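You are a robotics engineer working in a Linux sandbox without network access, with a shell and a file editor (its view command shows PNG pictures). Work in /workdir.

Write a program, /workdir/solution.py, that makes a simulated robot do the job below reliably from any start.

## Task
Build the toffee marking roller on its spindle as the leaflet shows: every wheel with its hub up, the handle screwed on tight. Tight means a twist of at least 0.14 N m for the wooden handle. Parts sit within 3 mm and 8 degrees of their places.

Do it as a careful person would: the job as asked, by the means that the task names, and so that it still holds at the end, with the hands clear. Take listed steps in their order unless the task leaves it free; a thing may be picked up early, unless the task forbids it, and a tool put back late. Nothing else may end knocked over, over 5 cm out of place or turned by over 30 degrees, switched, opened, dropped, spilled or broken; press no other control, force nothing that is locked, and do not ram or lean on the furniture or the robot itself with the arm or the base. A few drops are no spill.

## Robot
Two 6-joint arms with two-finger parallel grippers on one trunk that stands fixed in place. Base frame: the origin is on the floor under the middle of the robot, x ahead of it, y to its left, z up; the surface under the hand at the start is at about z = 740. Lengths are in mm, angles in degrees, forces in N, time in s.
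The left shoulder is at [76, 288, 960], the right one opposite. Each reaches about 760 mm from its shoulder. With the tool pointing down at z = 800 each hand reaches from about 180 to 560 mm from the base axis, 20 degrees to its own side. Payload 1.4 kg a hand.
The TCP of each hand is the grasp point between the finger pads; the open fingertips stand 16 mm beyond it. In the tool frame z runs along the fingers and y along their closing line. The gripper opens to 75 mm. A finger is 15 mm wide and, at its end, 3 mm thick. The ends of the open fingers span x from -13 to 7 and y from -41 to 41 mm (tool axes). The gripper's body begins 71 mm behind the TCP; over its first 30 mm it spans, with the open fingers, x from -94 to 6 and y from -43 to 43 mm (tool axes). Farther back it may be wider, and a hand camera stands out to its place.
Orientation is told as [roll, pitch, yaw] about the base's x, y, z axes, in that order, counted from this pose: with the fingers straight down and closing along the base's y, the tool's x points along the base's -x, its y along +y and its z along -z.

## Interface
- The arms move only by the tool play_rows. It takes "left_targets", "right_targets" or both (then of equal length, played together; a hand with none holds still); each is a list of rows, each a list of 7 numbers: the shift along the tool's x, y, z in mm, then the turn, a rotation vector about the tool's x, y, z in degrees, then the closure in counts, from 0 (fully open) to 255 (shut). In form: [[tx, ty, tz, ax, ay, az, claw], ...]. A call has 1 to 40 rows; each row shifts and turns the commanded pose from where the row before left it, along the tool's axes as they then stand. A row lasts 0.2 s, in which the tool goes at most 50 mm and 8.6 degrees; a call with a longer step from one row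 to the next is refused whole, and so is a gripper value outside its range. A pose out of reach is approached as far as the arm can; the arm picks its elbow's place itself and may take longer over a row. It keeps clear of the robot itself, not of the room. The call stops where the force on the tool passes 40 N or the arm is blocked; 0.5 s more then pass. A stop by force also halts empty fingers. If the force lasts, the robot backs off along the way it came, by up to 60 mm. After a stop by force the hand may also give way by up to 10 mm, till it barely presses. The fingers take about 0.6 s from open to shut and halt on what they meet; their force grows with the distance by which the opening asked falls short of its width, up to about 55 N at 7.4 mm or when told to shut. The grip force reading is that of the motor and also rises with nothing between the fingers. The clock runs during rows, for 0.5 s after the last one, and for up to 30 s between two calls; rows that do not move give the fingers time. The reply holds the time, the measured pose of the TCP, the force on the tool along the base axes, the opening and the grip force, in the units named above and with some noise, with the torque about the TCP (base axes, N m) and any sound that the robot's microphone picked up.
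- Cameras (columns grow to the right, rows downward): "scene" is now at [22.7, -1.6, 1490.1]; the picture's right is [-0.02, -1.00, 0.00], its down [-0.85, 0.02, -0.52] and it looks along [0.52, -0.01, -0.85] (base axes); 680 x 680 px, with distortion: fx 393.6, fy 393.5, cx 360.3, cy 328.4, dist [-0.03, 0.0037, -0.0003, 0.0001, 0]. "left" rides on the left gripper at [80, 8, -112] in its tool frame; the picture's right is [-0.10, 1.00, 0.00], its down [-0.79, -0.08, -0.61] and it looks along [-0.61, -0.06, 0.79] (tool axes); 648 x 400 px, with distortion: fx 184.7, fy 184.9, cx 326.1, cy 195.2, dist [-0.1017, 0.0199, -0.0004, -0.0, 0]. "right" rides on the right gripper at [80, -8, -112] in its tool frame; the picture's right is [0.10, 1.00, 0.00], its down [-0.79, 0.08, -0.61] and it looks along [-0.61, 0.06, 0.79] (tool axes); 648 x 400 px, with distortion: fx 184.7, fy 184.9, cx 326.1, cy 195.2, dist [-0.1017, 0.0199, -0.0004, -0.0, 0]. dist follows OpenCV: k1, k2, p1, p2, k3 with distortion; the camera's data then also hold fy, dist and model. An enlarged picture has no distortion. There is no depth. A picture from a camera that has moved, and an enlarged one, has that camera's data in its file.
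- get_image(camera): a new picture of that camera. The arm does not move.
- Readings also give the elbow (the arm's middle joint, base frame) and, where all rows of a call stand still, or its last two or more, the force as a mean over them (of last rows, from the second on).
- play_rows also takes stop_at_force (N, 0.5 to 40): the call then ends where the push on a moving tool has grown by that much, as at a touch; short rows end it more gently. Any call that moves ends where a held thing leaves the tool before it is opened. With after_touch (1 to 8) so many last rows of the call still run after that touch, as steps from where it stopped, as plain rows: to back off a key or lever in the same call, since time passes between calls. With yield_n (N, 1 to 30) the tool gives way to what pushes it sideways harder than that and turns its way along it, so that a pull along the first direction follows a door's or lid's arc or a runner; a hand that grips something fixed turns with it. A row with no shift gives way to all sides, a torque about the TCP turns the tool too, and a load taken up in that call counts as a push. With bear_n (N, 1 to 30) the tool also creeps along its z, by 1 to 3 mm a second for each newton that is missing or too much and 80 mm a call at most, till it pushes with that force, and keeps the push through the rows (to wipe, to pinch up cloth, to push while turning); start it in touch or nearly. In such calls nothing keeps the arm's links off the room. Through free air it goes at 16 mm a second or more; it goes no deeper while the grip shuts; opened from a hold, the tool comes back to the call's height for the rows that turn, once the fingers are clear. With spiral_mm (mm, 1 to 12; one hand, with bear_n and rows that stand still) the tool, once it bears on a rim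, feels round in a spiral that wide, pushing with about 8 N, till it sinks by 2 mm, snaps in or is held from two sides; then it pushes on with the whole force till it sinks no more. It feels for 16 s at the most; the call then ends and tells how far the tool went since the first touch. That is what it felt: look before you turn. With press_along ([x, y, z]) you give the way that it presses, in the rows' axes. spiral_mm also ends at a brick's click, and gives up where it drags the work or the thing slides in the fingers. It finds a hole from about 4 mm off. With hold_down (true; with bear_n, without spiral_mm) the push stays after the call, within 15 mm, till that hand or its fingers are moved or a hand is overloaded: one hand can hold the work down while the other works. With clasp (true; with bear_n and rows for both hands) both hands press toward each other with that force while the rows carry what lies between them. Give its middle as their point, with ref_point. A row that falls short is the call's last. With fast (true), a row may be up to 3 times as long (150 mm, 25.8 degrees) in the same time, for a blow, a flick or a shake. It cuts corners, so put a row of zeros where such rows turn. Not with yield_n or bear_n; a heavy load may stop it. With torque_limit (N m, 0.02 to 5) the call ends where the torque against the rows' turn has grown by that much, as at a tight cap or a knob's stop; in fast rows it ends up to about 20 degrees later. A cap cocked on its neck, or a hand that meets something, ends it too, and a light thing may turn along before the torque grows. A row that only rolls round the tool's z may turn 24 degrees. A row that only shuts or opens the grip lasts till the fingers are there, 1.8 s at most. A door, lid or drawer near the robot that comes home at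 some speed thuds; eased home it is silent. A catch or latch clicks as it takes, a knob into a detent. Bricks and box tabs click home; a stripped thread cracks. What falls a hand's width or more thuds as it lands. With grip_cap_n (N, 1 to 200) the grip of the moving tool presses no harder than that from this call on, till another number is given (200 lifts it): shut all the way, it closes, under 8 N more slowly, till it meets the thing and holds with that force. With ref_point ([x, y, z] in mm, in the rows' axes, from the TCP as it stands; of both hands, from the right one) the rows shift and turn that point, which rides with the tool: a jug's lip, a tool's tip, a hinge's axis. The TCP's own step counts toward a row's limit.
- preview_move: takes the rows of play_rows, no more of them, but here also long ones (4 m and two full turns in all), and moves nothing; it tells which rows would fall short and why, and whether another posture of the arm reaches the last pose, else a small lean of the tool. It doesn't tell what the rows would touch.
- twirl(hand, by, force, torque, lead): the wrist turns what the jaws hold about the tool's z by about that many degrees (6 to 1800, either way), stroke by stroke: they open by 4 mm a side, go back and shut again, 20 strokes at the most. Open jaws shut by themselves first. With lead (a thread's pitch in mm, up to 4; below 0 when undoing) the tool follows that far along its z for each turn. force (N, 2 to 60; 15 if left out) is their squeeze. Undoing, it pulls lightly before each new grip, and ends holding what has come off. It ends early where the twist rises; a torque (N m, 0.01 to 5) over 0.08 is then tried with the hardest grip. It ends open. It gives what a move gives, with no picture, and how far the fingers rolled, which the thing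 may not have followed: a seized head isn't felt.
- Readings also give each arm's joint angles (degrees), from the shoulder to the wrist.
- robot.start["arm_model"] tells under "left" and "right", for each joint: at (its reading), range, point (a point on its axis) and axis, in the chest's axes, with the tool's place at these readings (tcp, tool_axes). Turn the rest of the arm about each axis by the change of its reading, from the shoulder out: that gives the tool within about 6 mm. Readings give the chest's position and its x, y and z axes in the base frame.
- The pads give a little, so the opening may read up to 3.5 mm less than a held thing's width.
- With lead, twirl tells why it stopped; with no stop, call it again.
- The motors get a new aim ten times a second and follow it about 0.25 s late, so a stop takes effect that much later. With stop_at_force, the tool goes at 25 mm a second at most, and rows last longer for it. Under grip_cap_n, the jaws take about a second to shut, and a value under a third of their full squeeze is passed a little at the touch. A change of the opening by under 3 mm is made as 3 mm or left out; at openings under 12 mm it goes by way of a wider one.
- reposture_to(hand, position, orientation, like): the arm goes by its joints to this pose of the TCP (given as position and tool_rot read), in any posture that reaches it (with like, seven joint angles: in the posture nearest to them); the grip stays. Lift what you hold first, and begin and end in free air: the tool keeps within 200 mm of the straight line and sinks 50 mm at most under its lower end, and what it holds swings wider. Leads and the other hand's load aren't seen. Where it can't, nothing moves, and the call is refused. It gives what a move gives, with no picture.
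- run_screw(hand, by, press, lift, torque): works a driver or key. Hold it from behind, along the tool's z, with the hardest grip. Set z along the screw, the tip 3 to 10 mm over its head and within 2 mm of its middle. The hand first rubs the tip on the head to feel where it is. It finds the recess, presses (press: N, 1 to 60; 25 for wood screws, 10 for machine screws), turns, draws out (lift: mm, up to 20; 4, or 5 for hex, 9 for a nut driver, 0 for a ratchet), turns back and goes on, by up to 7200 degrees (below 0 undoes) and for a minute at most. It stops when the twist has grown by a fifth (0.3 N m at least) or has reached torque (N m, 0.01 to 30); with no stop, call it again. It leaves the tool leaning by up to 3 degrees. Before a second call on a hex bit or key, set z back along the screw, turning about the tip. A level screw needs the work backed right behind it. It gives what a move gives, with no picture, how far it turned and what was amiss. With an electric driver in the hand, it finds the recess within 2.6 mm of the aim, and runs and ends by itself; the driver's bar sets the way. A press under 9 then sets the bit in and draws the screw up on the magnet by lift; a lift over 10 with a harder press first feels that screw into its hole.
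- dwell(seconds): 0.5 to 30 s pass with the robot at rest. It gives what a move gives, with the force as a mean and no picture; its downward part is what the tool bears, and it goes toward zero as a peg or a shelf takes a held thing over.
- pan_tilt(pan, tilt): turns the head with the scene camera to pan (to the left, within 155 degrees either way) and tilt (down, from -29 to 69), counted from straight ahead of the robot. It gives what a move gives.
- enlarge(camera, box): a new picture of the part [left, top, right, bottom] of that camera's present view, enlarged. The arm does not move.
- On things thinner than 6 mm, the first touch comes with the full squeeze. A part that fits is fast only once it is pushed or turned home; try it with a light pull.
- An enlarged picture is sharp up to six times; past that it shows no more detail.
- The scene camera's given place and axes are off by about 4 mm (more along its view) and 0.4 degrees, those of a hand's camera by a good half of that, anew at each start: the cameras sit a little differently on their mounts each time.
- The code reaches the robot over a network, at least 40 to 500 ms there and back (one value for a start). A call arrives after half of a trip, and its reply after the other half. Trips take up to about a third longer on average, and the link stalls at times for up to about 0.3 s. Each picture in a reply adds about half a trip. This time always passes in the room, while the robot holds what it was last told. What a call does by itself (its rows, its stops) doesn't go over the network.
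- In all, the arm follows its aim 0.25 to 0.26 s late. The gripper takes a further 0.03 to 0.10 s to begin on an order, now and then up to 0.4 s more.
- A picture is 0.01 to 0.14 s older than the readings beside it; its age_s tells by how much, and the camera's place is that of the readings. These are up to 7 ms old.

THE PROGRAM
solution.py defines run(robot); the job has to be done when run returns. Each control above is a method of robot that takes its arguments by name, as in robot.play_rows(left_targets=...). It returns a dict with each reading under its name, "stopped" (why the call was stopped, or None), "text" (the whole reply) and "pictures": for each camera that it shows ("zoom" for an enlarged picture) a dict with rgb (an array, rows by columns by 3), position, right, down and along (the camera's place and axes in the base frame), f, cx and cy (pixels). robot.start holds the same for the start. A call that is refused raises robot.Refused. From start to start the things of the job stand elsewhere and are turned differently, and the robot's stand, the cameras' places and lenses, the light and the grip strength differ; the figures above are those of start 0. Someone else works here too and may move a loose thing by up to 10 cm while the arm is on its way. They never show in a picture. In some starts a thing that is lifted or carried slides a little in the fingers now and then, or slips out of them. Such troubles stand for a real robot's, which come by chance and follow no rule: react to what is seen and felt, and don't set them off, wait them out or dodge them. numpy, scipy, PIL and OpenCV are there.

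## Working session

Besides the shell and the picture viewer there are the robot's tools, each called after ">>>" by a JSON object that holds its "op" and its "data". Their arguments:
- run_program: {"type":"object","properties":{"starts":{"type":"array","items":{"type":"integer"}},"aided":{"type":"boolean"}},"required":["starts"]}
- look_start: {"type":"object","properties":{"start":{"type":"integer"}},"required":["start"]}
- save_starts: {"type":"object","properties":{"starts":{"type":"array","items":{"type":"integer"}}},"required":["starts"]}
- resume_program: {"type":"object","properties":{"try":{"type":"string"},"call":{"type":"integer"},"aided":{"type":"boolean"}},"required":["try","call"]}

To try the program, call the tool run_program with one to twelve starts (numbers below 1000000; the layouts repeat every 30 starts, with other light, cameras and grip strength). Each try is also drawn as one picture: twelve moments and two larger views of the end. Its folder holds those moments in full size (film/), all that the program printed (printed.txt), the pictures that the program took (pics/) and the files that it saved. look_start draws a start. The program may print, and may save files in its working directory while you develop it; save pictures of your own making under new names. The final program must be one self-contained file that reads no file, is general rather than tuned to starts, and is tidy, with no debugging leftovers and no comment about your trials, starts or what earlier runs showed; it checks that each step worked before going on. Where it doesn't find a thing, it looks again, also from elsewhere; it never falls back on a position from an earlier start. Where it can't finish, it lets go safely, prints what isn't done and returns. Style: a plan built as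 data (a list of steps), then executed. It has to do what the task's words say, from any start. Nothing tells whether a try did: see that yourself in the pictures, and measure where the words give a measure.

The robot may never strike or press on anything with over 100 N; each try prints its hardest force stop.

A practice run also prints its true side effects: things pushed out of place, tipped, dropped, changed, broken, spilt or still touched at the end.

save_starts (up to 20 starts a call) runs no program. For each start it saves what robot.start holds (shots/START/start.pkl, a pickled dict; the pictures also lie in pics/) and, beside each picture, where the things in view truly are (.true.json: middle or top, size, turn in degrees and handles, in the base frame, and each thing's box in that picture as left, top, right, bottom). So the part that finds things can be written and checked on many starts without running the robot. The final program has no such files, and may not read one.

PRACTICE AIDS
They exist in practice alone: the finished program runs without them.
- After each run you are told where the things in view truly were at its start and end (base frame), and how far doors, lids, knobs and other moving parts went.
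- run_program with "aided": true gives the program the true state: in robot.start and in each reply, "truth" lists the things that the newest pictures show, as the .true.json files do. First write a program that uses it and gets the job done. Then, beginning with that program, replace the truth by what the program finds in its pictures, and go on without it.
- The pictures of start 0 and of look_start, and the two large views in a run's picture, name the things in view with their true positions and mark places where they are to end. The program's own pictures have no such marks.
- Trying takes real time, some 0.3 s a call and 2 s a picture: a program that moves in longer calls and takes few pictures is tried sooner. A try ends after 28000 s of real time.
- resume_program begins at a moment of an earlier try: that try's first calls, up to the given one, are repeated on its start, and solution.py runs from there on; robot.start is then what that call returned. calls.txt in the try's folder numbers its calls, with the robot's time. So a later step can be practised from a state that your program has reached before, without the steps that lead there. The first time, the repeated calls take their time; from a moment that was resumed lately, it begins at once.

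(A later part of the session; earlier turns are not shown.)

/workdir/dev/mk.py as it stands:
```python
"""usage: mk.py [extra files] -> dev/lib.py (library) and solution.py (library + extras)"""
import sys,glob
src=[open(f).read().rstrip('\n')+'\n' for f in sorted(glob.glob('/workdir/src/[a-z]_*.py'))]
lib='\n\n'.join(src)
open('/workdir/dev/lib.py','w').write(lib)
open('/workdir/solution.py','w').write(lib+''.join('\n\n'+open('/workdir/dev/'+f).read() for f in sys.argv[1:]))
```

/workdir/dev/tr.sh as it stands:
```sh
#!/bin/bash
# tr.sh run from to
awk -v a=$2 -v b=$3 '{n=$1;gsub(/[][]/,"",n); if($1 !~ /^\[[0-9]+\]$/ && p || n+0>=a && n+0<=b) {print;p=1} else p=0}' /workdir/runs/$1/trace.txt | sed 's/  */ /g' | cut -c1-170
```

```bash
cd /workdir/dev; python3 mk.py; cat ../solution.py | sed -n 1,900p
```

```text
"""Builds the toffee marking roller on its spindle.

The head's camera finds the stand, the leaflet and the parts, and both arms are calibrated against them. Each part is
then taken by sight, lined up with the rod under both hands' cameras, slid on and checked on its seat. Last, the handle
is screwed on until it is tight. The plan is at the end of the file.

Lengths are in mm and angles in degrees, in the robot's base frame unless said otherwise.
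"""
import itertools
import math
from dataclasses import dataclass, field, replace

import cv2
import numpy as np
from scipy.spatial import ConvexHull
from scipy.spatial.distance import cdist
from scipy.spatial.transform import Rotation

# ---------------------------------------------------------------------------------------------
# Geometry and kinematics
# ---------------------------------------------------------------------------------------------

TABLE = 740.0
EYE = np.eye(3)
UP = EYE[2]
SIDE = {"left": 1, "right": -1}
TOOL_DOWN = np.diag([-1.0, 1.0, -1.0])
UPPER_ARM, FOREARM = 264.0, math.hypot(245, 60)
FOREARM_BEND = math.degrees(math.atan2(60, 245))
JOINT_LOW = np.array([-148, -88, FOREARM_BEND, -88, 2, -118.0])
JOINT_HIGH = np.array([173, 118, 175, 88, 178, 118.0])
CORNER = np.array([6.0, 0, 15.7])  # between the fingertips' corners on the camera side, tool axes

norm = np.linalg.norm


def cos_sin(angle):
    return math.cos(math.radians(angle)), math.sin(math.radians(angle))


def rot_x(angle):
    c, s = cos_sin(angle)
    return np.array([[1, 0, 0], [0, c, -s], [0, s, c]])


def rot_y(angle):
    c, s = cos_sin(angle)
    return np.array([[c, 0, s], [0, 1, 0], [-s, 0, c]])


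def rot_z(angle):
    c, s = cos_sin(angle)
    return np.array([[c, -s, 0], [s, c, 0], [0, 0, 1]])


def turn(vector):
    return cv2.Rodrigues(np.radians(np.asarray(vector, float)))[0]


def turn_of(axes):
    return Rotation.from_matrix(axes).as_rotvec(degrees=True)


def heading(vector):
    return math.degrees(math.atan2(vector[1], vector[0]))


def wrap(angle):
    return (angle + 180) % 360 - 180


def tool_axes(azimuth, tilt):
    """Fingers leaning by tilt from straight down towards azimuth, closing level, camera below."""
    return rot_z(azimuth) @ rot_y(-tilt) @ TOOL_DOWN


def shoulder(hand):
    return np.array([60.0, 300.0 * SIDE[hand], 960.0])


def chain(hand, q):
    """TCP, tool axes, and a point on each joint's axis with that axis."""
    mirror = -SIDE[hand]
    base = rot_z(mirror * q[0])
    upper = base @ rot_y(q[1])
    fore = upper @ rot_y(q[2] - 90)
    wrist = fore @ rot_y(q[3] - 90)
    hand_axes = wrist @ rot_x(mirror * (90 - q[4])) @ rot_z(-mirror * q[5])
    links = [shoulder(hand), 20 * base[:, 0], UPPER_ARM * upper[:, 2], fore @ (245, 0, 60),
             -74 * wrist[:, 2], hand_axes @ (-44, 0, -166.3)]
    points = np.cumsum(links, axis=0)
    axes = [mirror * UP, *[base[:, 1]] * 3, -mirror * wrist[:, 0], -mirror * hand_axes[:, 2]]
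    return points[5], hand_axes @ TOOL_DOWN, points[[0, 1, 2, 3, 4, 4]], np.array(axes)


def forward(hand, q):
    return chain(hand, q)[:2]


def inverse(hand, tcp, axes):
    """Joint angles for a tool pose, or None where it is too far."""
    mirror = -SIDE[hand]
    wrist = tcp + axes @ (-44, 0, -166.3) - shoulder(hand)
    swing = heading(wrist)
    local = rot_z(-swing) @ axes @ TOOL_DOWN
    pitch = heading((local[2, 2], local[0, 2]))
    rest = rot_y(-pitch) @ local
    c, s = cos_sin(pitch)
    out, up = math.hypot(wrist[0], wrist[1]) - 20 + 74 * s, wrist[2] + 74 * c
    cosine = (out ** 2 + up ** 2 - UPPER_ARM ** 2 - FOREARM ** 2) / (2 * UPPER_ARM * FOREARM)
    if abs(cosine) > 1.02:
        return None
    bend = math.degrees(math.acos(np.clip(cosine, -1, 1)))
    c, s = cos_sin(bend)
    lift = heading((up, out)) - heading((UPPER_ARM + FOREARM * c, FOREARM * s))
    elbow = bend + FOREARM_BEND
    return np.array([mirror * swing, lift, elbow, pitch + 180 - lift - elbow,
                     90 - mirror * heading((rest[2, 2], -rest[1, 2])),
                     -mirror * heading((rest[0, 0], -rest[0, 1]))])


def margin(q):
    """Degrees to the nearest joint limit."""
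    return -99.0 if q is None else min((q - JOINT_LOW).min(), (JOINT_HIGH - q).min())


def gravity_load(hand, q):
    """Rough torque of the arm's own weight on each joint (N m)."""
    tcp, axes, points, joint_axes = chain(hand, q)
    places = np.array([(points[1] + points[2]) / 2, (points[2] + points[3]) / 2, points[4],
                       tcp + axes @ (-30, 0, -110)])
    masses = np.array([1.0, 0.9, 0.5, 0.9]) * (np.arange(6)[:, None] <= (1, 2, 3, 5))
    lever = masses @ places - masses.sum(1, keepdims=True) * points
    return 0.00981 * (lever[:, 0] * joint_axes[:, 1] - lever[:, 1] * joint_axes[:, 0])


# ---------------------------------------------------------------------------------------------
# Pictures and outline fitting
# ---------------------------------------------------------------------------------------------


class View:
    """A picture with its camera; the axes' columns are right, down and along."""

    def __init__(self, camera, picture):
        self.camera, self.rgb = camera, np.asarray(picture["rgb"])
        self.position = np.array(picture["position"], float)
        axes = np.array([picture[key] for key in ("right", "down", "along")], float).T
        self.axes = turn(turn_of(axes))
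        self.given = self.position, self.axes
        self.focal = np.array([picture["f"], picture.get("fy", picture["f"])], float)
        self.centre = np.array([picture["cx"], picture["cy"]], float)
        self.radial = np.array(picture.get("dist", (0, 0)), float)[:2]
        self.size = np.array(self.rgb.shape[1::-1])
        self.joints = self.tool = self.tensor = self.noise = None

    def stretch(self, flat):
        square = (flat ** 2).sum(-1, keepdims=True).clip(0, 4)
        return 1 + self.radial[0] * square + self.radial[1] * square ** 2

    def project(self, points, pose=None):
        position, axes = pose or (self.position, self.axes)
        local = (np.asarray(points, float) - position) @ axes
        flat = local[..., :2] / np.maximum(local[..., 2:], 1.0)
        return flat * self.stretch(flat) * self.focal + self.centre

    def ray(self, pixels):
        flat = bent = (np.asarray(pixels, float) - self.centre) / self.focal
        for _ in range(12):
            flat = bent / self.stretch(flat)
        return np.concatenate([flat, np.ones_like(flat[..., :1])], -1) @ self.axes.T

    def at_height(self, pixels, z):
        ray = self.ray(pixels)
        return self.position + ray * (z - self.position[2]) / np.minimum(ray[..., 2:], -1e-3)

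    def inside(self, pixels, border=3):
        return ((pixels > border) & (pixels < self.size - 1 - border)).all(-1)

    def scale(self, point):
        """Pixels per mm at a point."""
        return self.focal[0] / max((point - self.position) @ self.axes[:, 2], 1.0)

    def cover(self, screens):
        """The mask of what the screens hide."""
        mask = np.zeros(self.rgb.shape[:2], np.uint8)
        for solid, axes, origin, grow in screens:
            points = solid.points @ axes.T + origin
            if ((points - self.position) @ self.axes[:, 2]).max() > 20:
                hull = cv2.convexHull(self.project(points).clip(-9000, 9000).round().astype(np.int32))
                cv2.fillConvexPoly(mask, hull, 1)
                cv2.polylines(mask, [hull], True, 1, 1 + round(2 * grow * min(self.scale(origin), 10)))
        return mask > 0

    def contrast(self, pixels, normals):
        """Strength of edges across the normals at the pixels (points by trials by 2)."""
        if self.tensor is None:
            smooth = cv2.GaussianBlur(self.rgb.astype(np.float32), (0, 0), 1.0)
            gx, gy = cv2.Sobel(smooth, -1, 1, 0) / 8, cv2.Sobel(smooth, -1, 0, 1) / 8
            self.tensor = np.dstack([(gx * gx).mean(2), (gx * gy).mean(2), (gy * gy).mean(2)])
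            self.noise = math.sqrt(np.percentile(self.tensor[..., 0] + self.tensor[..., 2], 30))
        t = cv2.remap(self.tensor, pixels.astype(np.float32), None, cv2.INTER_CUBIC)
        nx, ny = normals[:, :1], normals[:, 1:]
        across = t[..., 0] * nx * nx + 2 * t[..., 1] * nx * ny + t[..., 2] * ny * ny
        return np.sqrt(np.maximum(2.5 * across - 1.5 * (t[..., 0] + t[..., 2]), 0))

    def trust(self, contrast):
        return contrast ** 2 / (contrast ** 2 + max(2.5, 3 * self.noise) ** 2)

    def slide(self, pixels, normals, reach):
        """The shift of an outline that lays it best on edges."""
        every = max(1, len(pixels) // 90)
        pixels, normals, best = pixels[::every], normals[::every], np.zeros(2)
        for span, step in ((reach, 1.0 if reach < 25 else 2.0), (2, 0.5)):
            line = np.arange(-span, span + step / 2, step)
            shifts = best + np.stack(np.meshgrid(line, line), -1).reshape(-1, 2)
            strength = self.contrast(pixels[:, None] + shifts, normals)
            best = shifts[self.trust(strength).mean(0).argmax()]
        return best

    def snap(self, pixels, normals, reach):
        """Distance along each normal to the edge nearby, and the trust in it."""
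        steps = np.arange(-reach, reach + 0.01, 0.5)
        strength = self.contrast(pixels[:, None] + steps[:, None] * normals[:, None], normals)
        middle = strength[:, 1:-1]
        peak = (middle >= strength[:, :-2]) & (middle > strength[:, 2:])
        merit = np.sqrt(middle) * self.trust(middle) * peak / (1 + 2 * (steps[1:-1] / reach) ** 2)
        row, column = np.arange(len(pixels)), merit.argmax(1)
        before, at, after = (strength[row, column + k] for k in range(3))
        offset = steps[column + 1] + 0.25 * (before - after) / np.minimum(before - 2 * at + after, -1e-6)
        found = peak[row, column]
        return np.where(found, offset, 0), self.trust(at) * found


def circle(radius, z, count=36):
    angles = np.arange(count) * 2 * np.pi / count
    return np.c_[radius * np.cos(angles), radius * np.sin(angles), np.full(count, z)]


class Solid:
    """A convex body."""

    def __init__(self, *point_sets):
        self.points = np.vstack(point_sets).astype(float)
        self.planes = np.unique(ConvexHull(self.points).equations.round(5), axis=0)

    def hides(self, points, eye, grow):
        normals, offsets = self.planes[:, :3], self.planes[:, 3]
        rate = (eye - points) @ normals.T
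        crossing = (grow - points @ normals.T - offsets) / np.where(abs(rate) < 1e-9, 1e-9, rate)
        enter = np.where(rate < 0, crossing, 0).max(1).clip(0)
        return enter < np.where(rate >= 0, crossing, 1).min(1).clip(None, 1)


def hidden_by(screens, points, eye):
    """Which points are hidden from an eye by screens: solids, each with its axes, its origin and a margin."""
    hidden = np.zeros(len(points), bool)
    for solid, axes, origin, grow in screens:
        hidden |= solid.hides((points - origin) @ axes, (eye - origin) @ axes, grow)
    return hidden


def lathe(*profile):
    return Solid(*[circle(radius, z) for radius, z in profile])


def cuboid(xs, ys, zs):
    return Solid(list(itertools.product(xs, ys, zs)))


@dataclass
class Shape:
    """Convex solids; rims are circles (radius, z, facing up or down, is a hole) on their faces."""
    solids: list
    rims: list = field(default_factory=list)

    def __post_init__(self):
        self.points = np.vstack([solid.points for solid in self.solids])

    def outline(self, view, axes, origin, screens=()):
        """Points on the edges in sight (own frame), their picture normals, and the share in sight."""
        def pixels(points):
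            return view.project(points @ axes.T + origin)

        eye = axes.T @ (view.position - origin)
        starts, ends = [], []
        for solid in self.solids:
            hull = cv2.convexHull(pixels(solid.points).astype(np.float32), returnPoints=False)
            starts.append(solid.points[hull[:, 0]])
            ends.append(np.roll(starts[-1], -1, 0))
        for radius, z, facing, hole in self.rims:
            if (eye[2] - z) * facing > 0.1 * norm(eye):
                ring = circle(radius, z)
                keep = hole | (ring[:, :2] @ eye[:2] > radius ** 2)
                starts.append(ring[keep])
                ends.append(np.roll(ring, -1, 0)[keep])
        starts, ends = np.vstack(starts), np.vstack(ends)
        along = pixels(ends) - pixels(starts)
        length = norm(along, axis=1) + 1e-9
        total = np.r_[0, np.cumsum(length)]
        marks = np.arange(0.5, total[-1], np.clip(total[-1] / 80, 1.5, max(4, total[-1] / 500)))
        piece = np.searchsorted(total, marks) - 1
        points = starts[piece] + (ends - starts)[piece] * ((marks - total[piece]) / length[piece])[:, None]
        normals = along[piece, ::-1] * (1, -1) / length[piece, None]
        own = ~np.any([solid.hides(points, eye, -0.25) for solid in self.solids], axis=0)
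        seen = own & view.inside(pixels(points)) & ~hidden_by(screens, points @ axes.T + origin, view.position)
        return points[seen], normals[seen], seen.sum() / max(1, own.sum())

    def screens(self, axes, origin, grow=1.0):
        return [(solid, axes, origin, grow) for solid in self.solids]


@dataclass
class Fit:
    """Fitted parameters, the share of the outline on edges and the share of it in sight."""
    values: np.ndarray
    score: float
    seen: float


def fit_outline(views, shape, place, sigma, values=None, screens=(), reaches=(5, 3, 2, 2)):
    """Fits place(values) -> (axes, origin) to the edges in the views; sigma is the prior about 0."""
    sigma = np.array(sigma, float)
    values = np.zeros(len(sigma)) if values is None else np.array(values, float)
    for reach in reaches:
        poses = [place(values + step) for step in np.vstack([0 * sigma, 0.05 * np.eye(len(sigma))])]
        slopes, offsets, trusts, seen = [], [], [], 0
        for view in views:
            points, normals, share = shape.outline(view, *poses[0], screens)
            if len(points) >= 6:
                pixels = np.array([view.project(points @ axes.T + origin) for axes, origin in poses])
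                offset, trust = view.snap(pixels[0], normals, reach)
                slopes.append(((pixels[1:] - pixels[0]) * normals).sum(2).T / 0.05)
                offsets.append(offset)
                trusts.append(trust)
                seen = max(seen, share)
        if not slopes:
            return Fit(values, 0.0, 0.0)
        slope, offset, trust = np.vstack(slopes), np.concatenate(offsets), np.concatenate(trusts)
        step = 0 * sigma
        for _ in range(5):
            weight = trust / (1 + ((offset - slope @ step) / (0.3 * reach)) ** 2) / 1.5 ** 2
            normal = slope.T @ (slope * weight[:, None]) + np.diag(sigma ** -2)
            step = np.linalg.solve(normal, slope.T @ (weight * offset) - values / sigma ** 2)
        values = values + step
    score = np.mean(trust * np.exp(-0.5 * ((offset - slope @ step) / 1.2) ** 2))
< truncated lines 347-586 >
...ow in range(2) for column in range(5)]
LEAFLET = Shape(SHEET.solids + [cuboid((-1, 0), ys, zs) for ys, zs in PANELS[::2]])
LEAFLET_LEAN = rot_y(29)


def resting_pose(kind, place, yaw):
    """Axes and foot of a part at a place on the table: upright, or lying with its top towards yaw."""
    if yaw is None:
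        return EYE, place
    axes = rot_z(yaw) @ rot_y(90)
    return axes, place + UP * min(RADIUS[kind], 12) - axes[:, 2] * HEIGHT[kind] / 2


def colour_masks(rgb):
    """Masks of the coloured materials, balanced on the bright greys of the picture."""
    image = rgb.astype(np.float32) + 1
    grey, top = image.mean(2), image.max(2)
    pale = (grey > np.percentile(grey, 45)) & (image.min(2) > 0.65 * top) & (top < 250)
    white = np.median(image[pale], axis=0) if pale.any() else np.full(3, 180, np.float32)
    hue, saturation, value = cv2.split(cv2.cvtColor(cv2.GaussianBlur(image / white, (0, 0), 0.7), cv2.COLOR_RGB2HSV))
    vivid = (saturation > 0.33) & (saturation * value > 0.08)
    return {"wheel": vivid & (hue > 35) & (hue < 62), "handle": vivid & (hue > 15) & (hue <= 35),
            "red": vivid & ((hue < 12) | (hue > 335)), "blue": vivid & (hue > 195) & (hue < 240)}


def centre_and_area(pixels):
    moments = cv2.moments(cv2.convexHull(pixels.astype(np.float32)))
    area = max(moments["m00"], 1e-6)
    return np.array([moments["m10"], moments["m01"]]) / area, area


def blobs(mask, least=12):
    """Centre and area of each patch of a mask."""
    mask = cv2.morphologyEx(mask.astype(np.uint8), cv2.MORPH_CLOSE, np.ones((3, 3)))
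    contours = cv2.findContours(mask, cv2.RETR_EXTERNAL, cv2.CHAIN_APPROX_NONE)[0]
    return [centre_and_area(np.vstack([contour[:, 0] + step for step in ((.5, 0), (-.5, 0), (0, .5), (0, -.5))]))
            for contour in contours if cv2.contourArea(contour) >= least]


def finger(side, opening):
    """The tip and the root of a finger, in tool axes."""
    def section(z, far, thickness):
        return [(x, side * (opening / 2 + y), z) for x in (6, far) for y in (0.26, thickness)]

    return (Solid(section(15.7, -6, 3.0), section(-8, -25, 7.2)),
            Solid(section(-7, -25, 7.2), section(-50, -62, 32)))


def finger_screens(tool, opening, grow=1.0):
    return [(solid, tool[1], tool[0], grow) for side in (-1, 1) for solid in finger(side, opening)]


# ---------------------------------------------------------------------------------------------
# Finding things in a picture
# ---------------------------------------------------------------------------------------------


@dataclass(eq=False)
class Find:
    """A part seen at a place on the table; yaw is None where it stands upright."""
    kind: str
    place: np.ndarray
    yaw: object
    score: float

    @property
    def pose(self):
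        return resting_pose(self.kind, self.place, self.yaw)


def sample(image, pixels):
    return cv2.remap(image.astype(np.float32), pixels.astype(np.float32), None, cv2.INTER_LINEAR)


def best_places(grid, scores, count, apart):
    for _ in range(count):
        place = grid[peak(scores)]
        scores = scores * (norm(grid - place, axis=2) > apart)
        yield place


def guess_stand(view):
    """Places of dark blocks with bright table to both of their sides, the likeliest first."""
    grid = grid_around(np.array([520, 0, TABLE]), 300, 340, 4)
    grey = sample(cv2.blur(view.rgb.mean(2), (3, 3)), view.project(grid + 16 * UP))
    beside = cv2.blur(grey, (5, 15))
    scores = np.minimum(beside[:, :-40], beside[:, 40:]) / (cv2.blur(grey, (15, 15))[:, 20:-20] + 5)
    return best_places(grid[:, 20:-20], scores, 3, 60)


def fit_stand(view, grid, screens=()):
    """Fits the stand near a grid's points, allowing for a camera that is a little off: score and pose."""
    origin = grid[peak(sweep(view, STAND, EYE, grid, screens))]

    def place(values):
        return turn(values[3:]), origin + values[:3]

    fit = fit_outline([view], STAND, place, (6, 6, 4, 1, 1, 3), screens=screens, reaches=(8, 6, 4, 3, 2, 2))
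    return fit.score, place(fit.values)


def side_grid(view, origin, reach_across, reach_up, step):
    """Points on an upright grid that faces the view."""
    return origin + grid_around(0, reach_across, reach_up, step) @ side_axes(view, origin).T


def side_axes(view, point):
    """Columns: level across the line of sight to a point, up, and level along that line."""
    return rot_z(heading(point - view.position))[:, [1, 2, 0]]


def fit_from_side(view, shape, axes, origin, reach_across, reach_up, screens):
    """Fits an upright thing; the values are its shifts across and up, and its lean to the side."""
    frame, grid = side_axes(view, origin), side_grid(view, origin, reach_across, reach_up, 1.5 / view.scale(origin))
    scores = sweep(view, shape, axes, grid, screens) - 0.004 * norm(grid - origin, axis=2)
    shift = (grid[peak(scores)] - origin) @ frame

    def place(values):
        return turn(-values[2] * frame[:, 2]) @ axes, origin + frame[:, :2] @ values[:2]

    return fit_outline([view], shape, place, (reach_across, reach_up + 0.3, 3), (*shift[:2], 0), screens)


def find_rod(view, tip, doubt, screens):
    """How far to the side of a guess, which may be off by doubt, the top of the rod is seen; and the score of that.

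    Steel shows little outline, so the ripple of the thread counts too; it is strongest at both flanks.
    """
    patch = side_grid(view, tip - 10 * UP, 16, 8, 0.2)
    pixels, heights = view.project(patch), patch[0, :, 2]
    grey = sample(view.rgb.mean(2), pixels)
    weights = sample(~view.cover(screens), pixels) * np.hanning(len(heights) + 8)[4:-4] + 1e-3
    ripple = abs((grey - cv2.blur(grey, (15, 1))) * weights @ np.exp(2j * np.pi * heights / PITCH)) / weights.sum(1)
    shifts = np.linspace(-8, 8, 81)
    inside, flanks = abs(shifts) < 5.1, abs(abs(shifts) - 4.7) < 0.35
    kernel = inside / inside.sum() + flanks / flanks.sum() - 2.0 * ~inside / (~inside).sum()
    line, sight = side_grid(view, tip, 8, 0, 0.2), side_axes(view, tip)[:, 2]
    edges = np.max([sweep(view, UPPER_ROD, turn(lean * sight), line, screens)[:, 0] for lean in (-0.6, 0, 0.6)], axis=0)
    scores = edges + 0.3 * np.convolve(np.log10(ripple + 0.4), kernel, "valid") - 0.1 * (shifts / doubt) ** 2
    return shifts[scores.argmax()], scores.max()


def sweep_leaflet(view, shape, grid, yaws):
    """The place and yaw at which the leaflet fits best."""
    scores = np.array([sweep(view, shape, rot_z(yaw) @ LEAFLET_LEAN, grid) for yaw in yaws])
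    best = peak(scores)
    return grid[best[1:]], yaws[best[0]]


def spacers_shown(view, axes, origin):
    """The colours of the spacers that the leaflet's steps add, or None where one is not clear."""
    masks, colours = colour_masks(view.rgb), []
    for ys, zs in PANELS[2::2]:
        y, z = np.meshgrid(np.arange(ys[0] - 10, ys[1]), np.arange(zs[1] - 45, zs[1] + 5))
        pixels = view.project(np.dstack([0 * y, y, z]) @ axes.T + origin)
        (less, _), (more, colour) = sorted((sample(masks[kind], pixels).sum(), kind) for kind in ("red", "blue"))
        if more < 60 + 3 * less:
            return None
        colours.append(colour)
    return colours


def fit_part(view, kind, guess, yaws, reach, screens):
    """The best fit of a part near a place on the table, starting from each of some yaws."""
    grid = grid_around(guess, reach, reach, max(reach / 20, 1.5 / view.scale(guess)))
    scores = []
    for yaw in yaws:
        axes, foot = resting_pose(kind, np.zeros(3), yaw)
        scores.append(sweep(view, SHAPES[kind], axes, grid + foot, screens))
    best = peak(np.array(scores))

    def find(values, score=0.0):
        yaw = yaws[best[0]]
        return Find(kind, grid[best[1:]] + (*values[:2], 0), yaw if yaw is None else yaw + values[2], score)

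    fit = fit_outline([view], SHAPES[kind], lambda values: find(values).pose, (10, 10, 10), screens=screens)
    return find(fit.values, fit.score if fit.seen > 0.2 else 0.0)


def refit_part(view, find, screens):
    """Fits a part that is about where expected; its height is left free, as the camera's is not exact."""
    shape = SHAPES[find.kind]

    def moved(values, score=0.0):
        return Find(find.kind, find.place + values[:3], find.yaw if find.yaw is None else find.yaw + values[3], score)

    axes, foot = find.pose
    spots = [locate(view, shape, axes, foot, reach, screens).values for reach in (9, 18)]
    fits = [fit_outline([view], shape, lambda values: moved(values).pose, (6, 6, 4, 5),
                        [*(spot - foot + farther * (spot - view.position)), 0], screens, (8, 6, 4, 3, 2, 2))
            for spot in spots for farther in (0, -0.035, 0.035)]
    fit = max(fits, key=lambda fit: fit.score - 0.004 * norm(fit.values[:3]))
    return moved(fit.values, fit.score if fit.seen > 0.2 else 0.0)


def colour_share(view, masks, hidden, find):
    """How much of a found part shows its own colours."""
    body, *others = (view.cover([screen]) for screen in SHAPES[find.kind].screens(*find.pose, 0)[::-1])
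    if find.kind == "collar":
        return 1 - np.any(list(masks.values()), axis=0)[body].mean()
    patches = [(masks[find.kind], body & ~hidden)] + [(masks["wheel"], other & ~body & ~hidden) for other in others]
    return min([mask[patch].mean() for mask, patch in patches if patch.sum() > 0.04 * body.sum()] or [0.0])


def filled(mask):
    mask = cv2.morphologyEx(mask.astype(np.uint8), cv2.MORPH_CLOSE, np.ones((3, 3)))
    return cv2.drawContours(mask, cv2.findContours(mask, cv2.RETR_EXTERNAL, cv2.CHAIN_APPROX_NONE)[0], -1, 1, -1) > 0


def looks_right(view, find, screens):
    """Whether outline and colours together bear out a find."""
    masks = {kind: filled(mask) for kind, mask in colour_masks(view.rgb).items()}
    axes, foot = find.pose
    points = SHAPES[find.kind].points @ axes.T + foot
    hidden = view.cover([screen for screen in screens if hidden_by([screen], points, view.position).any()])
    return find.score > 0.3 and find.score + 0.4 * colour_share(view, masks, hidden, find) > 0.6


def long_ways(view, mask, place):
    """Both headings along the stretch of a mask around a place."""
    spots = view.at_height(np.argwhere(mask)[:, ::-1], TABLE + 14)[:, :2]
    spots = spots[norm(spots - place[:2], axis=1) < 60]
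    along = heading(np.linalg.eigh(np.cov(spots.T))[1][:, 1])
    return along, along + 180


def coloured_parts(view, on_table, screens):
    """Wheels, spacers and the handle: patches of their colours that their outlines fit."""
    masks = {kind: filled(mask) for kind, mask in colour_masks(view.rgb).items()}
    hidden, finds = view.cover(screens), []
    for kind in ("handle", "wheel", "red", "blue"):
        open_patches = masks[kind] & ~hidden
        for _ in range(14):
            depth = cv2.distanceTransform(open_patches.astype(np.uint8), cv2.DIST_L2, 3)
            pixel = peak(depth)[::-1]
            guess = view.at_height(pixel, TABLE + 10) - 10 * UP
            if depth.max() < max(2, 2.5 * view.scale(guess)):
                break
            tries = []
            if on_table(guess) and kind == "handle":
                tries = [fit_part(view, kind, guess, way + np.arange(-18, 19, 6), 36, screens)
                         for way in long_ways(view, open_patches, guess)]
            elif on_table(guess):
                tries = [fit_part(view, kind, guess, [None], RADIUS[kind], screens)]
                if kind != "wheel" and tries[0].score < 0.7:
                    lying = fit_part(view, kind, guess, np.arange(0, 180, 12), RADIUS[kind], screens)
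                    tries.append(replace(lying, score=lying.score - 0.08))
            tries = [find for find in tries if find.score > 0.25 and colour_share(view, masks, hidden, find) > 0.65]
            open_patches &= norm(np.indices(depth.shape).T - pixel, axis=2).T > 2 * depth.max()
            if tries:
                finds.append(max(tries, key=lambda find: find.score))
                screens = [*screens, *SHAPES[kind].screens(*finds[-1].pose, 2)]
                hidden = view.cover(screens)
                open_patches &= ~hidden
    return finds


def grey_parts(view, on_table, screens, middle, reach):
    """The collar: its outline is tried all over the table, and has to fit the better the less of it is in sight."""
    grid = grid_around(middle, reach, reach, 2.5)
    pixels = view.project(grid + 5 * UP)
    hidden = view.cover(screens)
    scores = sweep(view, SHAPES["collar"], EYE, grid) * on_table(grid) * (sample(~hidden, pixels) > 0.5)
    masks, finds = colour_masks(view.rgb), []
    for guess in best_places(grid, scores, 6, 20):
        find = fit_part(view, "collar", guess, [None], 4, screens)
        in_sight = SHAPES["collar"].outline(view, *find.pose, screens)[2]
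        if find.score + 0.3 * in_sight > 0.77 and colour_share(view, masks, hidden, find) > 0.8:
            finds.append(find)
    return sorted(finds, key=lambda find: -find.score)[:1]


# ---------------------------------------------------------------------------------------------
# Keeping clear, finding routes and moving the soft arms
# ---------------------------------------------------------------------------------------------

LEAST_STEP = np.array([0.12, 0.35, 0.28, 0.5, 0.45, 0.33])  # of a joint that breaks loose
JOINT_SETS = [list(chosen) for count in range(1, 7) for chosen in itertools.combinations(range(6), count)]
ROBOT_BOXES = [((-70, -412, 845), (173, 412, 908)), ((-90, -110, 0), (110, 110, 900)), ((-75, -55, 0), (35, 55, 1600))]


class Trouble(Exception):
    """A step did not work out."""


class Stopped(Trouble):
    """The robot ended a move early."""


def friction(hand, q):
    """How far a command leads a sliding joint either way, and the middle of that dead band."""
    load = gravity_load(hand, q)
    band = (0.36, 0.29, 0.16, 1.09, 1.1, 0.86) + abs(load) * (0, 0.144, 0.157, 0.18, 0, 0)
    return band, load * (0, -0.027, -0.05, 0, 0, 0)


def camera_ball(hand):
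    return 89, 8 * SIDE[hand], -123, 20


def hand_balls(hand, opening):
    """Balls (x, y, z, radius) that cover the gripper and its camera, in tool axes."""
    balls = [(x, y, -76, 17) for x in (-11, -44, -77) for y in (-29, 0, 29)]
    balls += [(-44, 0, -105, 34), (-44, 0, -140, 34), (-80, 0, -98, 22), camera_ball(hand)]
    balls += [(x, 8 * SIDE[hand], -122, 8) for x in (0, 15, 30, 45, 60)]
    balls += [(x, side * (opening / 2 + y), z, radius) for side in (-1, 1) for x, y, z, radius in (
        (0, 0, 10, 5), (-2, 1, -4, 8), (-14, 1, -8, 8), (-4, 6, -22, 11), (-24, 4, -24, 10), (-6, 18, -48, 15),
        (-28, 14, -48, 15), (-54, 6, -50, 14), (-80, 2, -54, 13))]
    return np.array(balls, float)


def arm_balls(hand, q, tool_balls, padding=0):
    """Balls that cover the arm, padded if wished, and what rides on its tool, in the base frame."""
    tcp, axes, (_, top, elbow, wrist, cuff, _), joint_axes = chain(hand, q)
    out = np.cross(cuff - wrist, joint_axes[1]) / 74
```

```bash
cd /workdir/dev; ls ../runs | tail -30; ./tr.sh 030_start115 590 690
```

```text
026_start0
026_start13
026_start4
027_start100
027_start101
027_start102
027_start103
027_start104
027_start105
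027_start106
027_start107
027_start108
027_start109
027_start110
027_start111
028_start101
028_start104
028_start107
030_start101
030_start104
030_start112
030_start113
030_start115
030_start116
030_start118
030_start119
030_start127
030_start128
030_start129
030_start138
[591] picked 23.5 [47.9 -0. 7.6] 89.7
[596] watcher ['left', 'right'] 9 68 [ -58.1 -120.7 59.6]
[597] side left handle [-0.7 0.2 0.7] score 0.59 seen 0.77
[597] side left collar [ 6.1 2. -0.2] score 0.55 seen 1.00
[597] side left rod [-0.6 0. 0. ] score 0.76 seen 1.00
[598] side right handle [ 6.4 -0.1 0.8] score 0.56 seen 0.64
[598] side right collar [ 3.9 1.8 -0.4] score 0.67 seen 1.00
[598] side right rod [-0.2 0. 0. ] score 0.91 seen 1.00
[598] aim [5.4 6.5 0. ] foot-aim [-7.1 -5.5 18.1] tilt 89.2 TRUE [-7. -6. 16.] 2
[600] settle True 1 [-0.4 0.2 0.3] [0.3, -1.6, -0.7]
[601] side left handle [ 0.7 -0.9 -2. ] score 0.60 seen 0.80
[601] side left collar [6. 0.4 0.8] score 0.68 seen 1.00
[601] side left rod [-0.4 0. 0. ] score 1.24 seen 1.00
[602] side right handle [ 6.5 -0.8 0.5] score 0.52 seen 0.63
[602] side right collar [ 4. 1.7 -0.3] score 0.63 seen 1.00
[602] side right rod [-0.2 0. 0. ] score 0.97 seen 1.00
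[602] aim [4.8 4.9 0. ] foot-aim [0.2 1.8 5.4] tilt 88.2 TRUE [0. 0. 4.] 2
[604] settle True 2 [ 0.2 -0.2 -0.9] [-1.2, 0.6, -0.3]
[605] side left handle [ 0.7 1.1 -0.7] score 0.53 seen 0.78
[605] side left collar [5.2 0.7 0.7] score 0.63 seen 1.00
[605] side left rod [0.4 0. 0. ] score 1.23 seen 1.00
[606] side right handle [6.5 0.4 0. ] score 0.56 seen 0.64
[606] side right collar [ 4. 1.7 -0.5] score 0.59 seen 1.00
[606] side right rod [-0.4 0. 0. ] score 0.95 seen 1.00
[606] aim [5.1 5.1 0. ] foot-aim [ 0.1 -0.5 6.2] tilt 88.0 TRUE [ 0. -2. 4.] 1
[611] settle False 5 [ 0.3 -1.6 6.6] [-0.7, 0.7, 1.4]
[616] TROUBLE in screw_on the handle did not go onto the rod
[616] TROUBLE the handle did not go onto the rod
[616] get_clear left 23.2 [ -0.3 4.6 320.4] True
[617] get_clear right 75.1 [-273.7 -184.9 491. ] False
[618] MOUNT handle
[623] watcher ['left', 'right'] 9 68 [ -59.2 -121.1 60.4]
[624] side left handle [ 0.6 -0.6 -0.2] score 0.57 seen 0.80
[624] side left collar [ 5.2 1.7 -0.2] score 0.54 seen 1.00
[624] side left rod [-0.4 0. 0. ] score 0.99 seen 1.00
[625] side right handle [ 6.6 -0.5 -0. ] score 0.54 seen 0.63
[625] side right collar [ 4.6 1.8 -0.2] score 0.66 seen 1.00
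[625] side right rod [0. 0. 0.] score 0.93 seen 1.00
[625] aim [3.8 4.4 0. ] foot-aim [-4.8 -2.5 11.1] tilt 87.9 TRUE [-5. -3. 10.] 0
[634] settle True 8 [-0.6 -0.1 1.1] [-0.5, 1.2, -1.9]
[635] side left handle [ 0.6 -0.1 0. ] score 0.59 seen 0.79
[635] side left collar [6.4 1.2 0.7] score 0.66 seen 1.00
[635] side left rod [-0.6 0. 0. ] score 1.18 seen 1.00
[636] side right handle [ 6.2 -0.6 0.4] score 0.50 seen 0.64
[636] side right collar [ 4.5 1.6 -0.3] score 0.62 seen 1.00
[636] side right rod [-0.2 0. 0. ] score 1.01 seen 1.00
[636] aim [4.1 5.4 0. ] foot-aim [-0.9 -1.1 7. ] tilt 87.6 TRUE [-2. -1. 5.] 1
[639] settle True 3 [-0.5 -0.7 1.1] [-0.2, -0.7, -1.9]
[640] side left handle [ 0.5 0.4 -0.1] score 0.57 seen 0.81
[640] side left collar [6.5 1.5 0.7] score 0.65 seen 1.00
[640] side left rod [-0.6 0. 0. ] score 1.13 seen 1.00
[641] side right handle [ 6.4 -0.3 0.1] score 0.50 seen 0.64
[641] side right collar [ 4.5 1.6 -0.3] score 0.61 seen 1.00
[641] side right rod [-0.2 0. 0. ] score 1.00 seen 1.00
[641] aim [4.4 5.5 0. ] foot-aim [-0.5 -0.7 7.6] tilt 87.5 TRUE [-1. -1. 6.] 1
[646] settle False 5 [ 1.6 -2.8 6.9] [-0.1, -0.3, 1.3]
[651] TROUBLE in screw_on the handle did not go onto the rod
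[651] TROUBLE the handle did not go onto the rod
[651] get_clear left 23.2 [ 0.2 4.4 320.4] True
[652] get_clear right 75.1 [-273.9 -183.2 490.8] False
[653] MOUNT handle
[656] watcher ['left'] 29 0 [-273.9 -183.4 221.3]
[657] side left handle [-0.4 0. 2.1] score 0.60 seen 0.78
[657] side left collar [ 3.5 2. -0.8] score 0.52 seen 1.00
[657] side left rod [-1. 0. 0.] score 0.70 seen 1.00
[657] aim [-1.1 2.7 0. ] foot-aim [ 0. 2.8 15.1] tilt 87.7 TRUE [-5. 1. 13.] 0
[662] settle True 4 [0.7 0. 0.7] [-0.2, 0.3, -0.1]
[663] side left handle [-0.7 0.2 0.6] score 0.52 seen 0.77
[663] side left collar [1.7 1.1 0. ] score 0.64 seen 1.00
[663] side left rod [0.2 0. 0. ] score 1.20 seen 1.00
[663] aim [-1. 2.3 0. ] foot-aim [0.6 0.3 6.9] tilt 87.8 TRUE [-4. -1. 5.] 0
[668] settle False 5 [ 1.9 -0.9 6.4] [-1.2, 2.5, 0.6]
[672] TROUBLE in screw_on the handle did not go onto the rod
[672] TROUBLE the handle did not go onto the rod
[672] get_clear left 23.2 [ -3.7 0.4 320.2] True
[673] get_clear right 75.1 [-274.3 -183.6 492.7] False
[674] MOUNT handle
[679] watcher ['left', 'right'] -11 78 [-27.4 -89.1 59.4]
[680] side left handle [ 0.3 -0.5 -1.6] score 0.60 seen 0.76
[680] side left collar [ 6.2 1. -0.4] score 0.60 seen 1.00
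[680] side left rod [0. 0. 0.] score 1.44 seen 1.00
[681] side right handle [ 6.2 0.3 -1.1] score 0.52 seen 0.72
[681] side right collar [ 3.1 1.8 -0.7] score 0.61 seen 1.00
[681] side right rod [-0.4 0. 0. ] score 0.95 seen 1.00
[681] aim [4.5 4.8 0. ] foot-aim [-6.3 -6. 11.4] tilt 88.6 TRUE [-5. -8. 10.] 3
[687] settle True 5 [-0.6 -0.2 0.2] [0.3, -0.4, -0.7]
[688] side left handle [ 0.5 -0.1 -0.7] score 0.63 seen 0.80
[688] side left collar [6.3 1.6 2.3] score 0.54 seen 1.00
[688] side left rod [0.4 0. 0. ] score 1.31 seen 1.00
[689] side right handle [5.8 0.6 0.4] score 0.58 seen 0.72
[689] side right collar [ 3. 1.9 -0.3] score 0.63 seen 1.00
[689] side right rod [-0.2 0. 0. ] score 1.10 seen 1.00
[689] aim [4.1 5.2 0. ] foot-aim [-0.2 -0.6 6.1] tilt 88.3 TRUE [-1. -1. 4.] 0
```

```bash
cd /workdir/dev; cat ../src/i_builder.py | sed -n 1,270p
```

```text
# ---------------------------------------------------------------------------------------------
# The skills
# ---------------------------------------------------------------------------------------------

NAMES = {"wheel": "marking wheel", "red": "long red spacer", "blue": "short blue spacer",
         "collar": "steel collar", "handle": "wooden handle"}
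HEAD_POSES = [(0, 55), (8, 48), (-8, 60)]
CALIBRATION_POSES = [  # of the left tool from the stand, mirrored for the right: x, y, z, azimuth, tilt
    (-110, 230, 160, -15, 0), (-150, 240, 110, -45, 35), (-60, 150, 130, 10, 35), (-20, 250, 110, -70, 30),
    (-130, 120, 170, -10, 45), (0, 200, 150, -25, 20), (-40, 280, 170, -50, 45)]
GENTLE_GRIPS, PIVOT_GRIP, SCREW_GRIP, FULL_GRIP = (4, 10), 8, 18, 200  # N
TIGHT = 0.25  # N m as read: the 0.14 that is asked, with room for the friction of the joints


@dataclass
class Errand:
    """A part that has left the table: how it was taken and held, and how it was brought to the spindle."""
    part: Part
    grasp: Grasp
    hold: Hold
    azimuth: float = None
    aim: np.ndarray = None


class Builder:
    def __init__(self, robot):
        self.link, self.estimate = Link(robot), Estimate(robot.start)
        self.bench = Bench(self.link, self.estimate)
        self.arms = {hand: Arm(hand, self.link, self.estimate) for hand in SIDE}
        self.spacers, self.errand, self.tried = [], None, []

    # ----- getting about

    def other(self, arm):
        return self.arms["left" if arm.hand == "right" else "right"]

    def apart(self, arm, others=()):
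        """The gap of an arm to the other one, as that stands and at further joint angles."""
        other, tool_balls = self.other(arm), arm.tool_balls()
        theirs = np.vstack([arm_balls(other.hand, q, other.tool_balls(), 20) for q in (other.joints, *others)])

        def gap(q):
            ours = arm_balls(arm.hand, q, tool_balls, 20)
            return (cdist(ours[:, :3], theirs[:, :3]) - ours[:, 3:] - theirs[:, 3]).min() - 5

        return gap

    def gap(self, arm, others=()):
        to_room, to_arm = clearance(arm.hand, self.bench.room(), arm.tool_balls()), self.apart(arm, others)
        return lambda q: min(to_room(q), to_arm(q))

    def go(self, arm, pose, then=None):
        """Takes an arm through the room to a pose; an idle other arm makes way if it has to."""
        goals, other = [inverse(arm.hand, *goal) for goal in (pose, then or pose)], self.other(arm)
        if min(map(margin, goals)) < 2:
            raise Trouble(f"the {arm.hand} arm does not reach there")
        if abs(goals[0] - arm.joints).max() < 2:
            return
        path = min(map(self.apart(arm), goals)) > 18 and find_route(arm.hand, arm.joints, goals[0], self.gap(arm))
        if not path and not other.hold and not self.parked(other) and self.park(other):
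            path = find_route(arm.hand, arm.joints, goals[0], self.gap(arm))
        if not path:
            raise Trouble(f"there is no free way for the {arm.hand} arm")
        arm.follow(path, every=3)
        arm.anchor()

    @staticmethod
    def parking_pose(arm):
        return np.array([260, 230 * SIDE[arm.hand], 1230]), tool_axes(0, 65)

    def parked(self, arm):
        return norm(arm.tool[0] - self.parking_pose(arm)[0]) < 50

    def park(self, arm):
        """Takes an arm up and out of the head's view, if need be by a narrow way; tells whether it is there."""
        goal, gap = inverse(arm.hand, *self.parking_pose(arm)), self.gap(arm)
        for wanted in (22, min(8, gap(arm.joints) - 3)):
            if not self.parked(arm) and (path := find_route(arm.hand, arm.joints, goal, gap, wanted)):
                arm.follow(path, every=3)
        return self.parked(arm)

    def raise_arms(self):
        """Gets both arms up and out of the head's view."""
        for arm in self.arms.values():
            arm.follow(joint_path(arm.joints, inverse(arm.hand, *self.parking_pose(arm))), every=3)

    def clear_hands(self):
        nearer, farther = sorted(self.arms.values(), key=lambda arm: norm(arm.tool[0] - self.bench.tip))
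        self.park(farther)
        if not (self.park(nearer) and self.park(farther)):
            raise Trouble("there is no free way back for the arms")

    # ----- looking

    def find_stand_and_leaflet(self):
        for pan, tilt in HEAD_POSES:
            self.link.call("pan_tilt", pan=pan, tilt=tilt)
            if self.bench.find_stand() and (spacers := self.bench.read_leaflet()):
                self.spacers = spacers
                return
        raise Trouble("the stand or the leaflet was not found")

    def survey(self):
        """Looks over the table with the head, and more closely if something is missing."""
        self.clear_hands()
        for side in (1, -1):
            self.bench.scan("scene", self.bench.stand + (40, 205 * side, 0), 270)
        for x, y in itertools.product((150, -110), (0, 270, -270)):
            if self.bench.missing():
                self.bench.scan("scene", self.bench.stand + (x, y, 0), 165)

    def search(self):
        """Looks behind the stand with the hands' cameras for what the head does not see."""
        for arm, x in itertools.product(self.arms.values(), (130, 270)):
            if self.bench.missing():
                spot = self.bench.stand + (x, 0, 0)
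                pose = Chooser(self.bench).vantage(arm.hand, spot, 170, self.gap(arm), lambda azimuth: abs(azimuth) / 3)
                if pose:
                    arm.grip(75)
                    self.go(arm, pose)
                    self.bench.scan(arm.hand, spot, 100, arm.fingers(3))

    def learn_fingers(self, arm):
        """Finds where the hand's camera sits from how it sees the open fingertips."""
        view = self.bench.zoom(arm.hand, [arm.point((6, y, z)) for y in (-62, 62) for z in (30, -10)])
        (tcp, axes), sightings = view.tool, []
        for side in (-1, 1):
            tip, root = finger(side, arm.opening)
            fit = locate(view, Shape([tip]), axes, tcp, 9, [(root, axes, tcp, 1.0)])
            corner = CORNER + (0, side * (arm.opening / 2 + 0.5), 0)
            if fit.score > 0.4:
                sightings.append(Sighting("tool", corner, view.project(fit.values + axes @ corner), 0.6))
        return len(self.estimate.learn(view, sightings)) == 2

    def learn_spindle(self, arm):
        """Ties the arm to the spindle by a look at the whole stand from beside its tip."""
        bench = self.bench
        pose = Chooser(bench).vantage(arm.hand, bench.tip, 10, self.gap(arm), lambda azimuth: 0)
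        if pose:
            self.go(arm, pose)
            view = bench.zoom(arm.hand, corners(bench.stand + 140 * UP, (40, 40, 145)))
            grid = side_grid(view, bench.stand, 12, 12, 1.0)
            score, seen = fit_stand(view, grid, arm.fingers(3) + bench.part_screens())
            return score > 0.4 and len(bench.learn_stand(view, *seen)) == 2
        return False

    def calibrate(self, hand):
        """Learns the errors of an arm and its camera by looking at the parts from several poses."""
        arm, side, fingers_known, good_views = self.arms[hand], SIDE[hand], False, 0
        arm.grip(75)
        for x, y, z, azimuth, tilt in CALIBRATION_POSES:
            pose = self.bench.stand + (x, side * y, z), tool_axes(side * azimuth, tilt)
            if good_views < 5 and ease(hand, [pose], self.gap(arm), 30) is not None:
                self.go(arm, pose)
                fingers_known = fingers_known or self.learn_fingers(arm)
                good_views += self.bench.take_bearings(self.bench.picture(hand)) >= 2
        spindle_known = self.learn_spindle(arm)
        self.park(arm)
        if not fingers_known or good_views + spindle_known < 2:
            raise Trouble(f"the {hand} arm could not be calibrated")

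    def look_at(self, arm, part):
        """Checks with the hand's camera that a part is where it was, and learns from the sight.

        Gives what is left to allow for: the camera knows better than the joints how the hand stands to the part.
        """
        bench = self.bench
        if bench.in_sight(part, arm.hand, arm.tool) < 0.7:
            return np.zeros(3)
        place, size = bench.place(part), max(RADIUS[part.kind], HEIGHT[part.kind] / 2)
        view = bench.zoom(arm.hand, corners(place + part.middle, (size + 8, size + 8, 20)))
        screens = arm.fingers() + bench.part_screens(skip=part) + bench.fixed_screens(2)
        find = refit_part(view, Find(part.kind, place, part.yaw, 0.0), screens)
        if not looks_right(view, find, screens):
            bench.parts.remove(part)
            raise Trouble(f"the {NAMES[part.kind]} is no longer where it was")
        part.yaw, from_camera = find.yaw, (find.place - view.position) @ view.axes
        bench.learn_part(view, part, find.place)
        from_tool = (view.position + view.axes @ from_camera - view.tool[0]) @ view.tool[1]
        return 0.7 * (arm.point(from_tool) - bench.place(part))

    # ----- taking and setting down

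    def untried(self, ways, what):
        """The best of some ways (merit, hand, azimuth, anything), shunning those like the ones already tried."""
        def merit(way):
            alike = [old for old in self.tried if old[:2] == (what, way[1]) and abs(wrap(way[2] - old[2])) < 15]
            return way[0] - 15 * len(alike)

        best = max(ways, key=merit)
        self.tried.append((what, *best[1:3]))
        return best

    def grips(self, arm):
        """Whether the fingers stand as far apart as they should around the part that is on its way."""
        return bool(arm.hold) and abs(arm.opening - WIDTH[arm.hold.kind]) < 5.5 + abs(self.errand.grasp.lean) / 5

    def check_grip(self, arm):
        if not self.grips(arm):
            raise Trouble(f"the {NAMES[self.errand.part.kind]} is not in the fingers")

    def pick(self, part, grasp):
        """Brings the fingers down around a part by sight, shuts them and lifts it."""
        arm, bench, allowance = self.arms[grasp.hand], self.bench, np.zeros(3)

        def pose(height):
            return raised(grasp.pose(bench.place(part) + allowance, part.yaw), height)

        arm.grip(grasp.jaw_gap, grip_cap_n=FULL_GRIP)
        if bench.in_sight(part, arm.hand, pose(HOVER)) < 0.8 and (lookout := Chooser(bench).lookout(part, grasp)):
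            self.go(arm, lookout)
            self.look_at(arm, part)
        self.go(arm, pose(HOVER), then=pose(0))
        allowance = self.look_at(arm, part)
        arm.glide(pose(16))
        allowance = self.look_at(arm, part)
        arm.settle(pose(4), grasp.pinch, (2, 2, 2.5), 1.2)
        for height_tolerance in (2.6, 3.5, 5):
            arm.settle(pose(0), grasp.pinch, (1.5, 1.5, 1.6), 1.2)
            allowance = self.look_at(arm, part)
            if all(abs(arm.point(grasp.pinch) - pose(0)[0] - pose(0)[1] @ grasp.pinch) < (2.6, 2.6, height_tolerance)):
                break
        else:
            raise Trouble(f"the fingers did not get around the {NAMES[part.kind]}")
        for force in GENTLE_GRIPS if abs(grasp.lean) > 5 else [FULL_GRIP]:
            arm.grip(0, grip_cap_n=force)
        resting = resting_pose(part.kind, bench.place(part) + allowance, part.yaw)
        arm.hold = hold_at(part.kind, resting, arm.tool).centred()
        self.errand = Errand(part, grasp, arm.hold)
        bench.parts.remove(part)
        self.check_grip(arm)
        arm.glide(raised(arm.tool, HOVER))
        self.check_grip(arm)

    def take(self, ways):
        """Picks a part by the best of some ways (part, grasp); gives the arm that holds it."""
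        *_, part, grasp = self.untried([(grasp.merit, grasp.hand, grasp.azimuth, part, grasp) for part, grasp in ways],
                                       "grasp")
        self.pick(part, grasp)
        return self.arms[grasp.hand]

    def set_down(self, arm, to_mount):
        """Puts the held part on a free spot of the table."""
        part, grasp = self.errand.part, self.errand.grasp
        squared = arm.opening < WIDTH[part.kind] + 0.5
        way = Chooser(self.bench).setting_down(part, replace(grasp, lean=0) if squared else grasp, to_mount)
        if way is None:
            raise Trouble(f"there is no free spot for the {NAMES[part.kind]}")
        spot, yaw, there = way
        pose = there.pose(spot, yaw)
        axes, foot = arm.hold.part_pose(pose)
        pose = raised(pose, max(0, TABLE - foot[2] - (SHAPES[part.kind].points @ axes[2]).min()))
        self.go(arm, raised(pose, HOVER), then=pose)
        arm.glide(raised(pose, 10))
        arm.settle(raised(pose, 1.5), there.pinch, (4, 4, 1.6), 1.5, 8)
        self.let_go(arm, 50)
        self.errand = None
        arm.glide(raised(arm.tool, HOVER))
        self.survey()

    @staticmethod
    def let_go(arm, opening):
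        arm.hold = None
        arm.grip(opening, grip_cap_n=FULL_GRIP)

    def free_stand(self):
        """Moves parts out from close behind the stand while the bare spindle leaves more room."""
        bench = self.bench
        if self.errand and (arm := self.arms[self.errand.grasp.hand]).hold:
            self.set_down(arm, to_mount=True)
```

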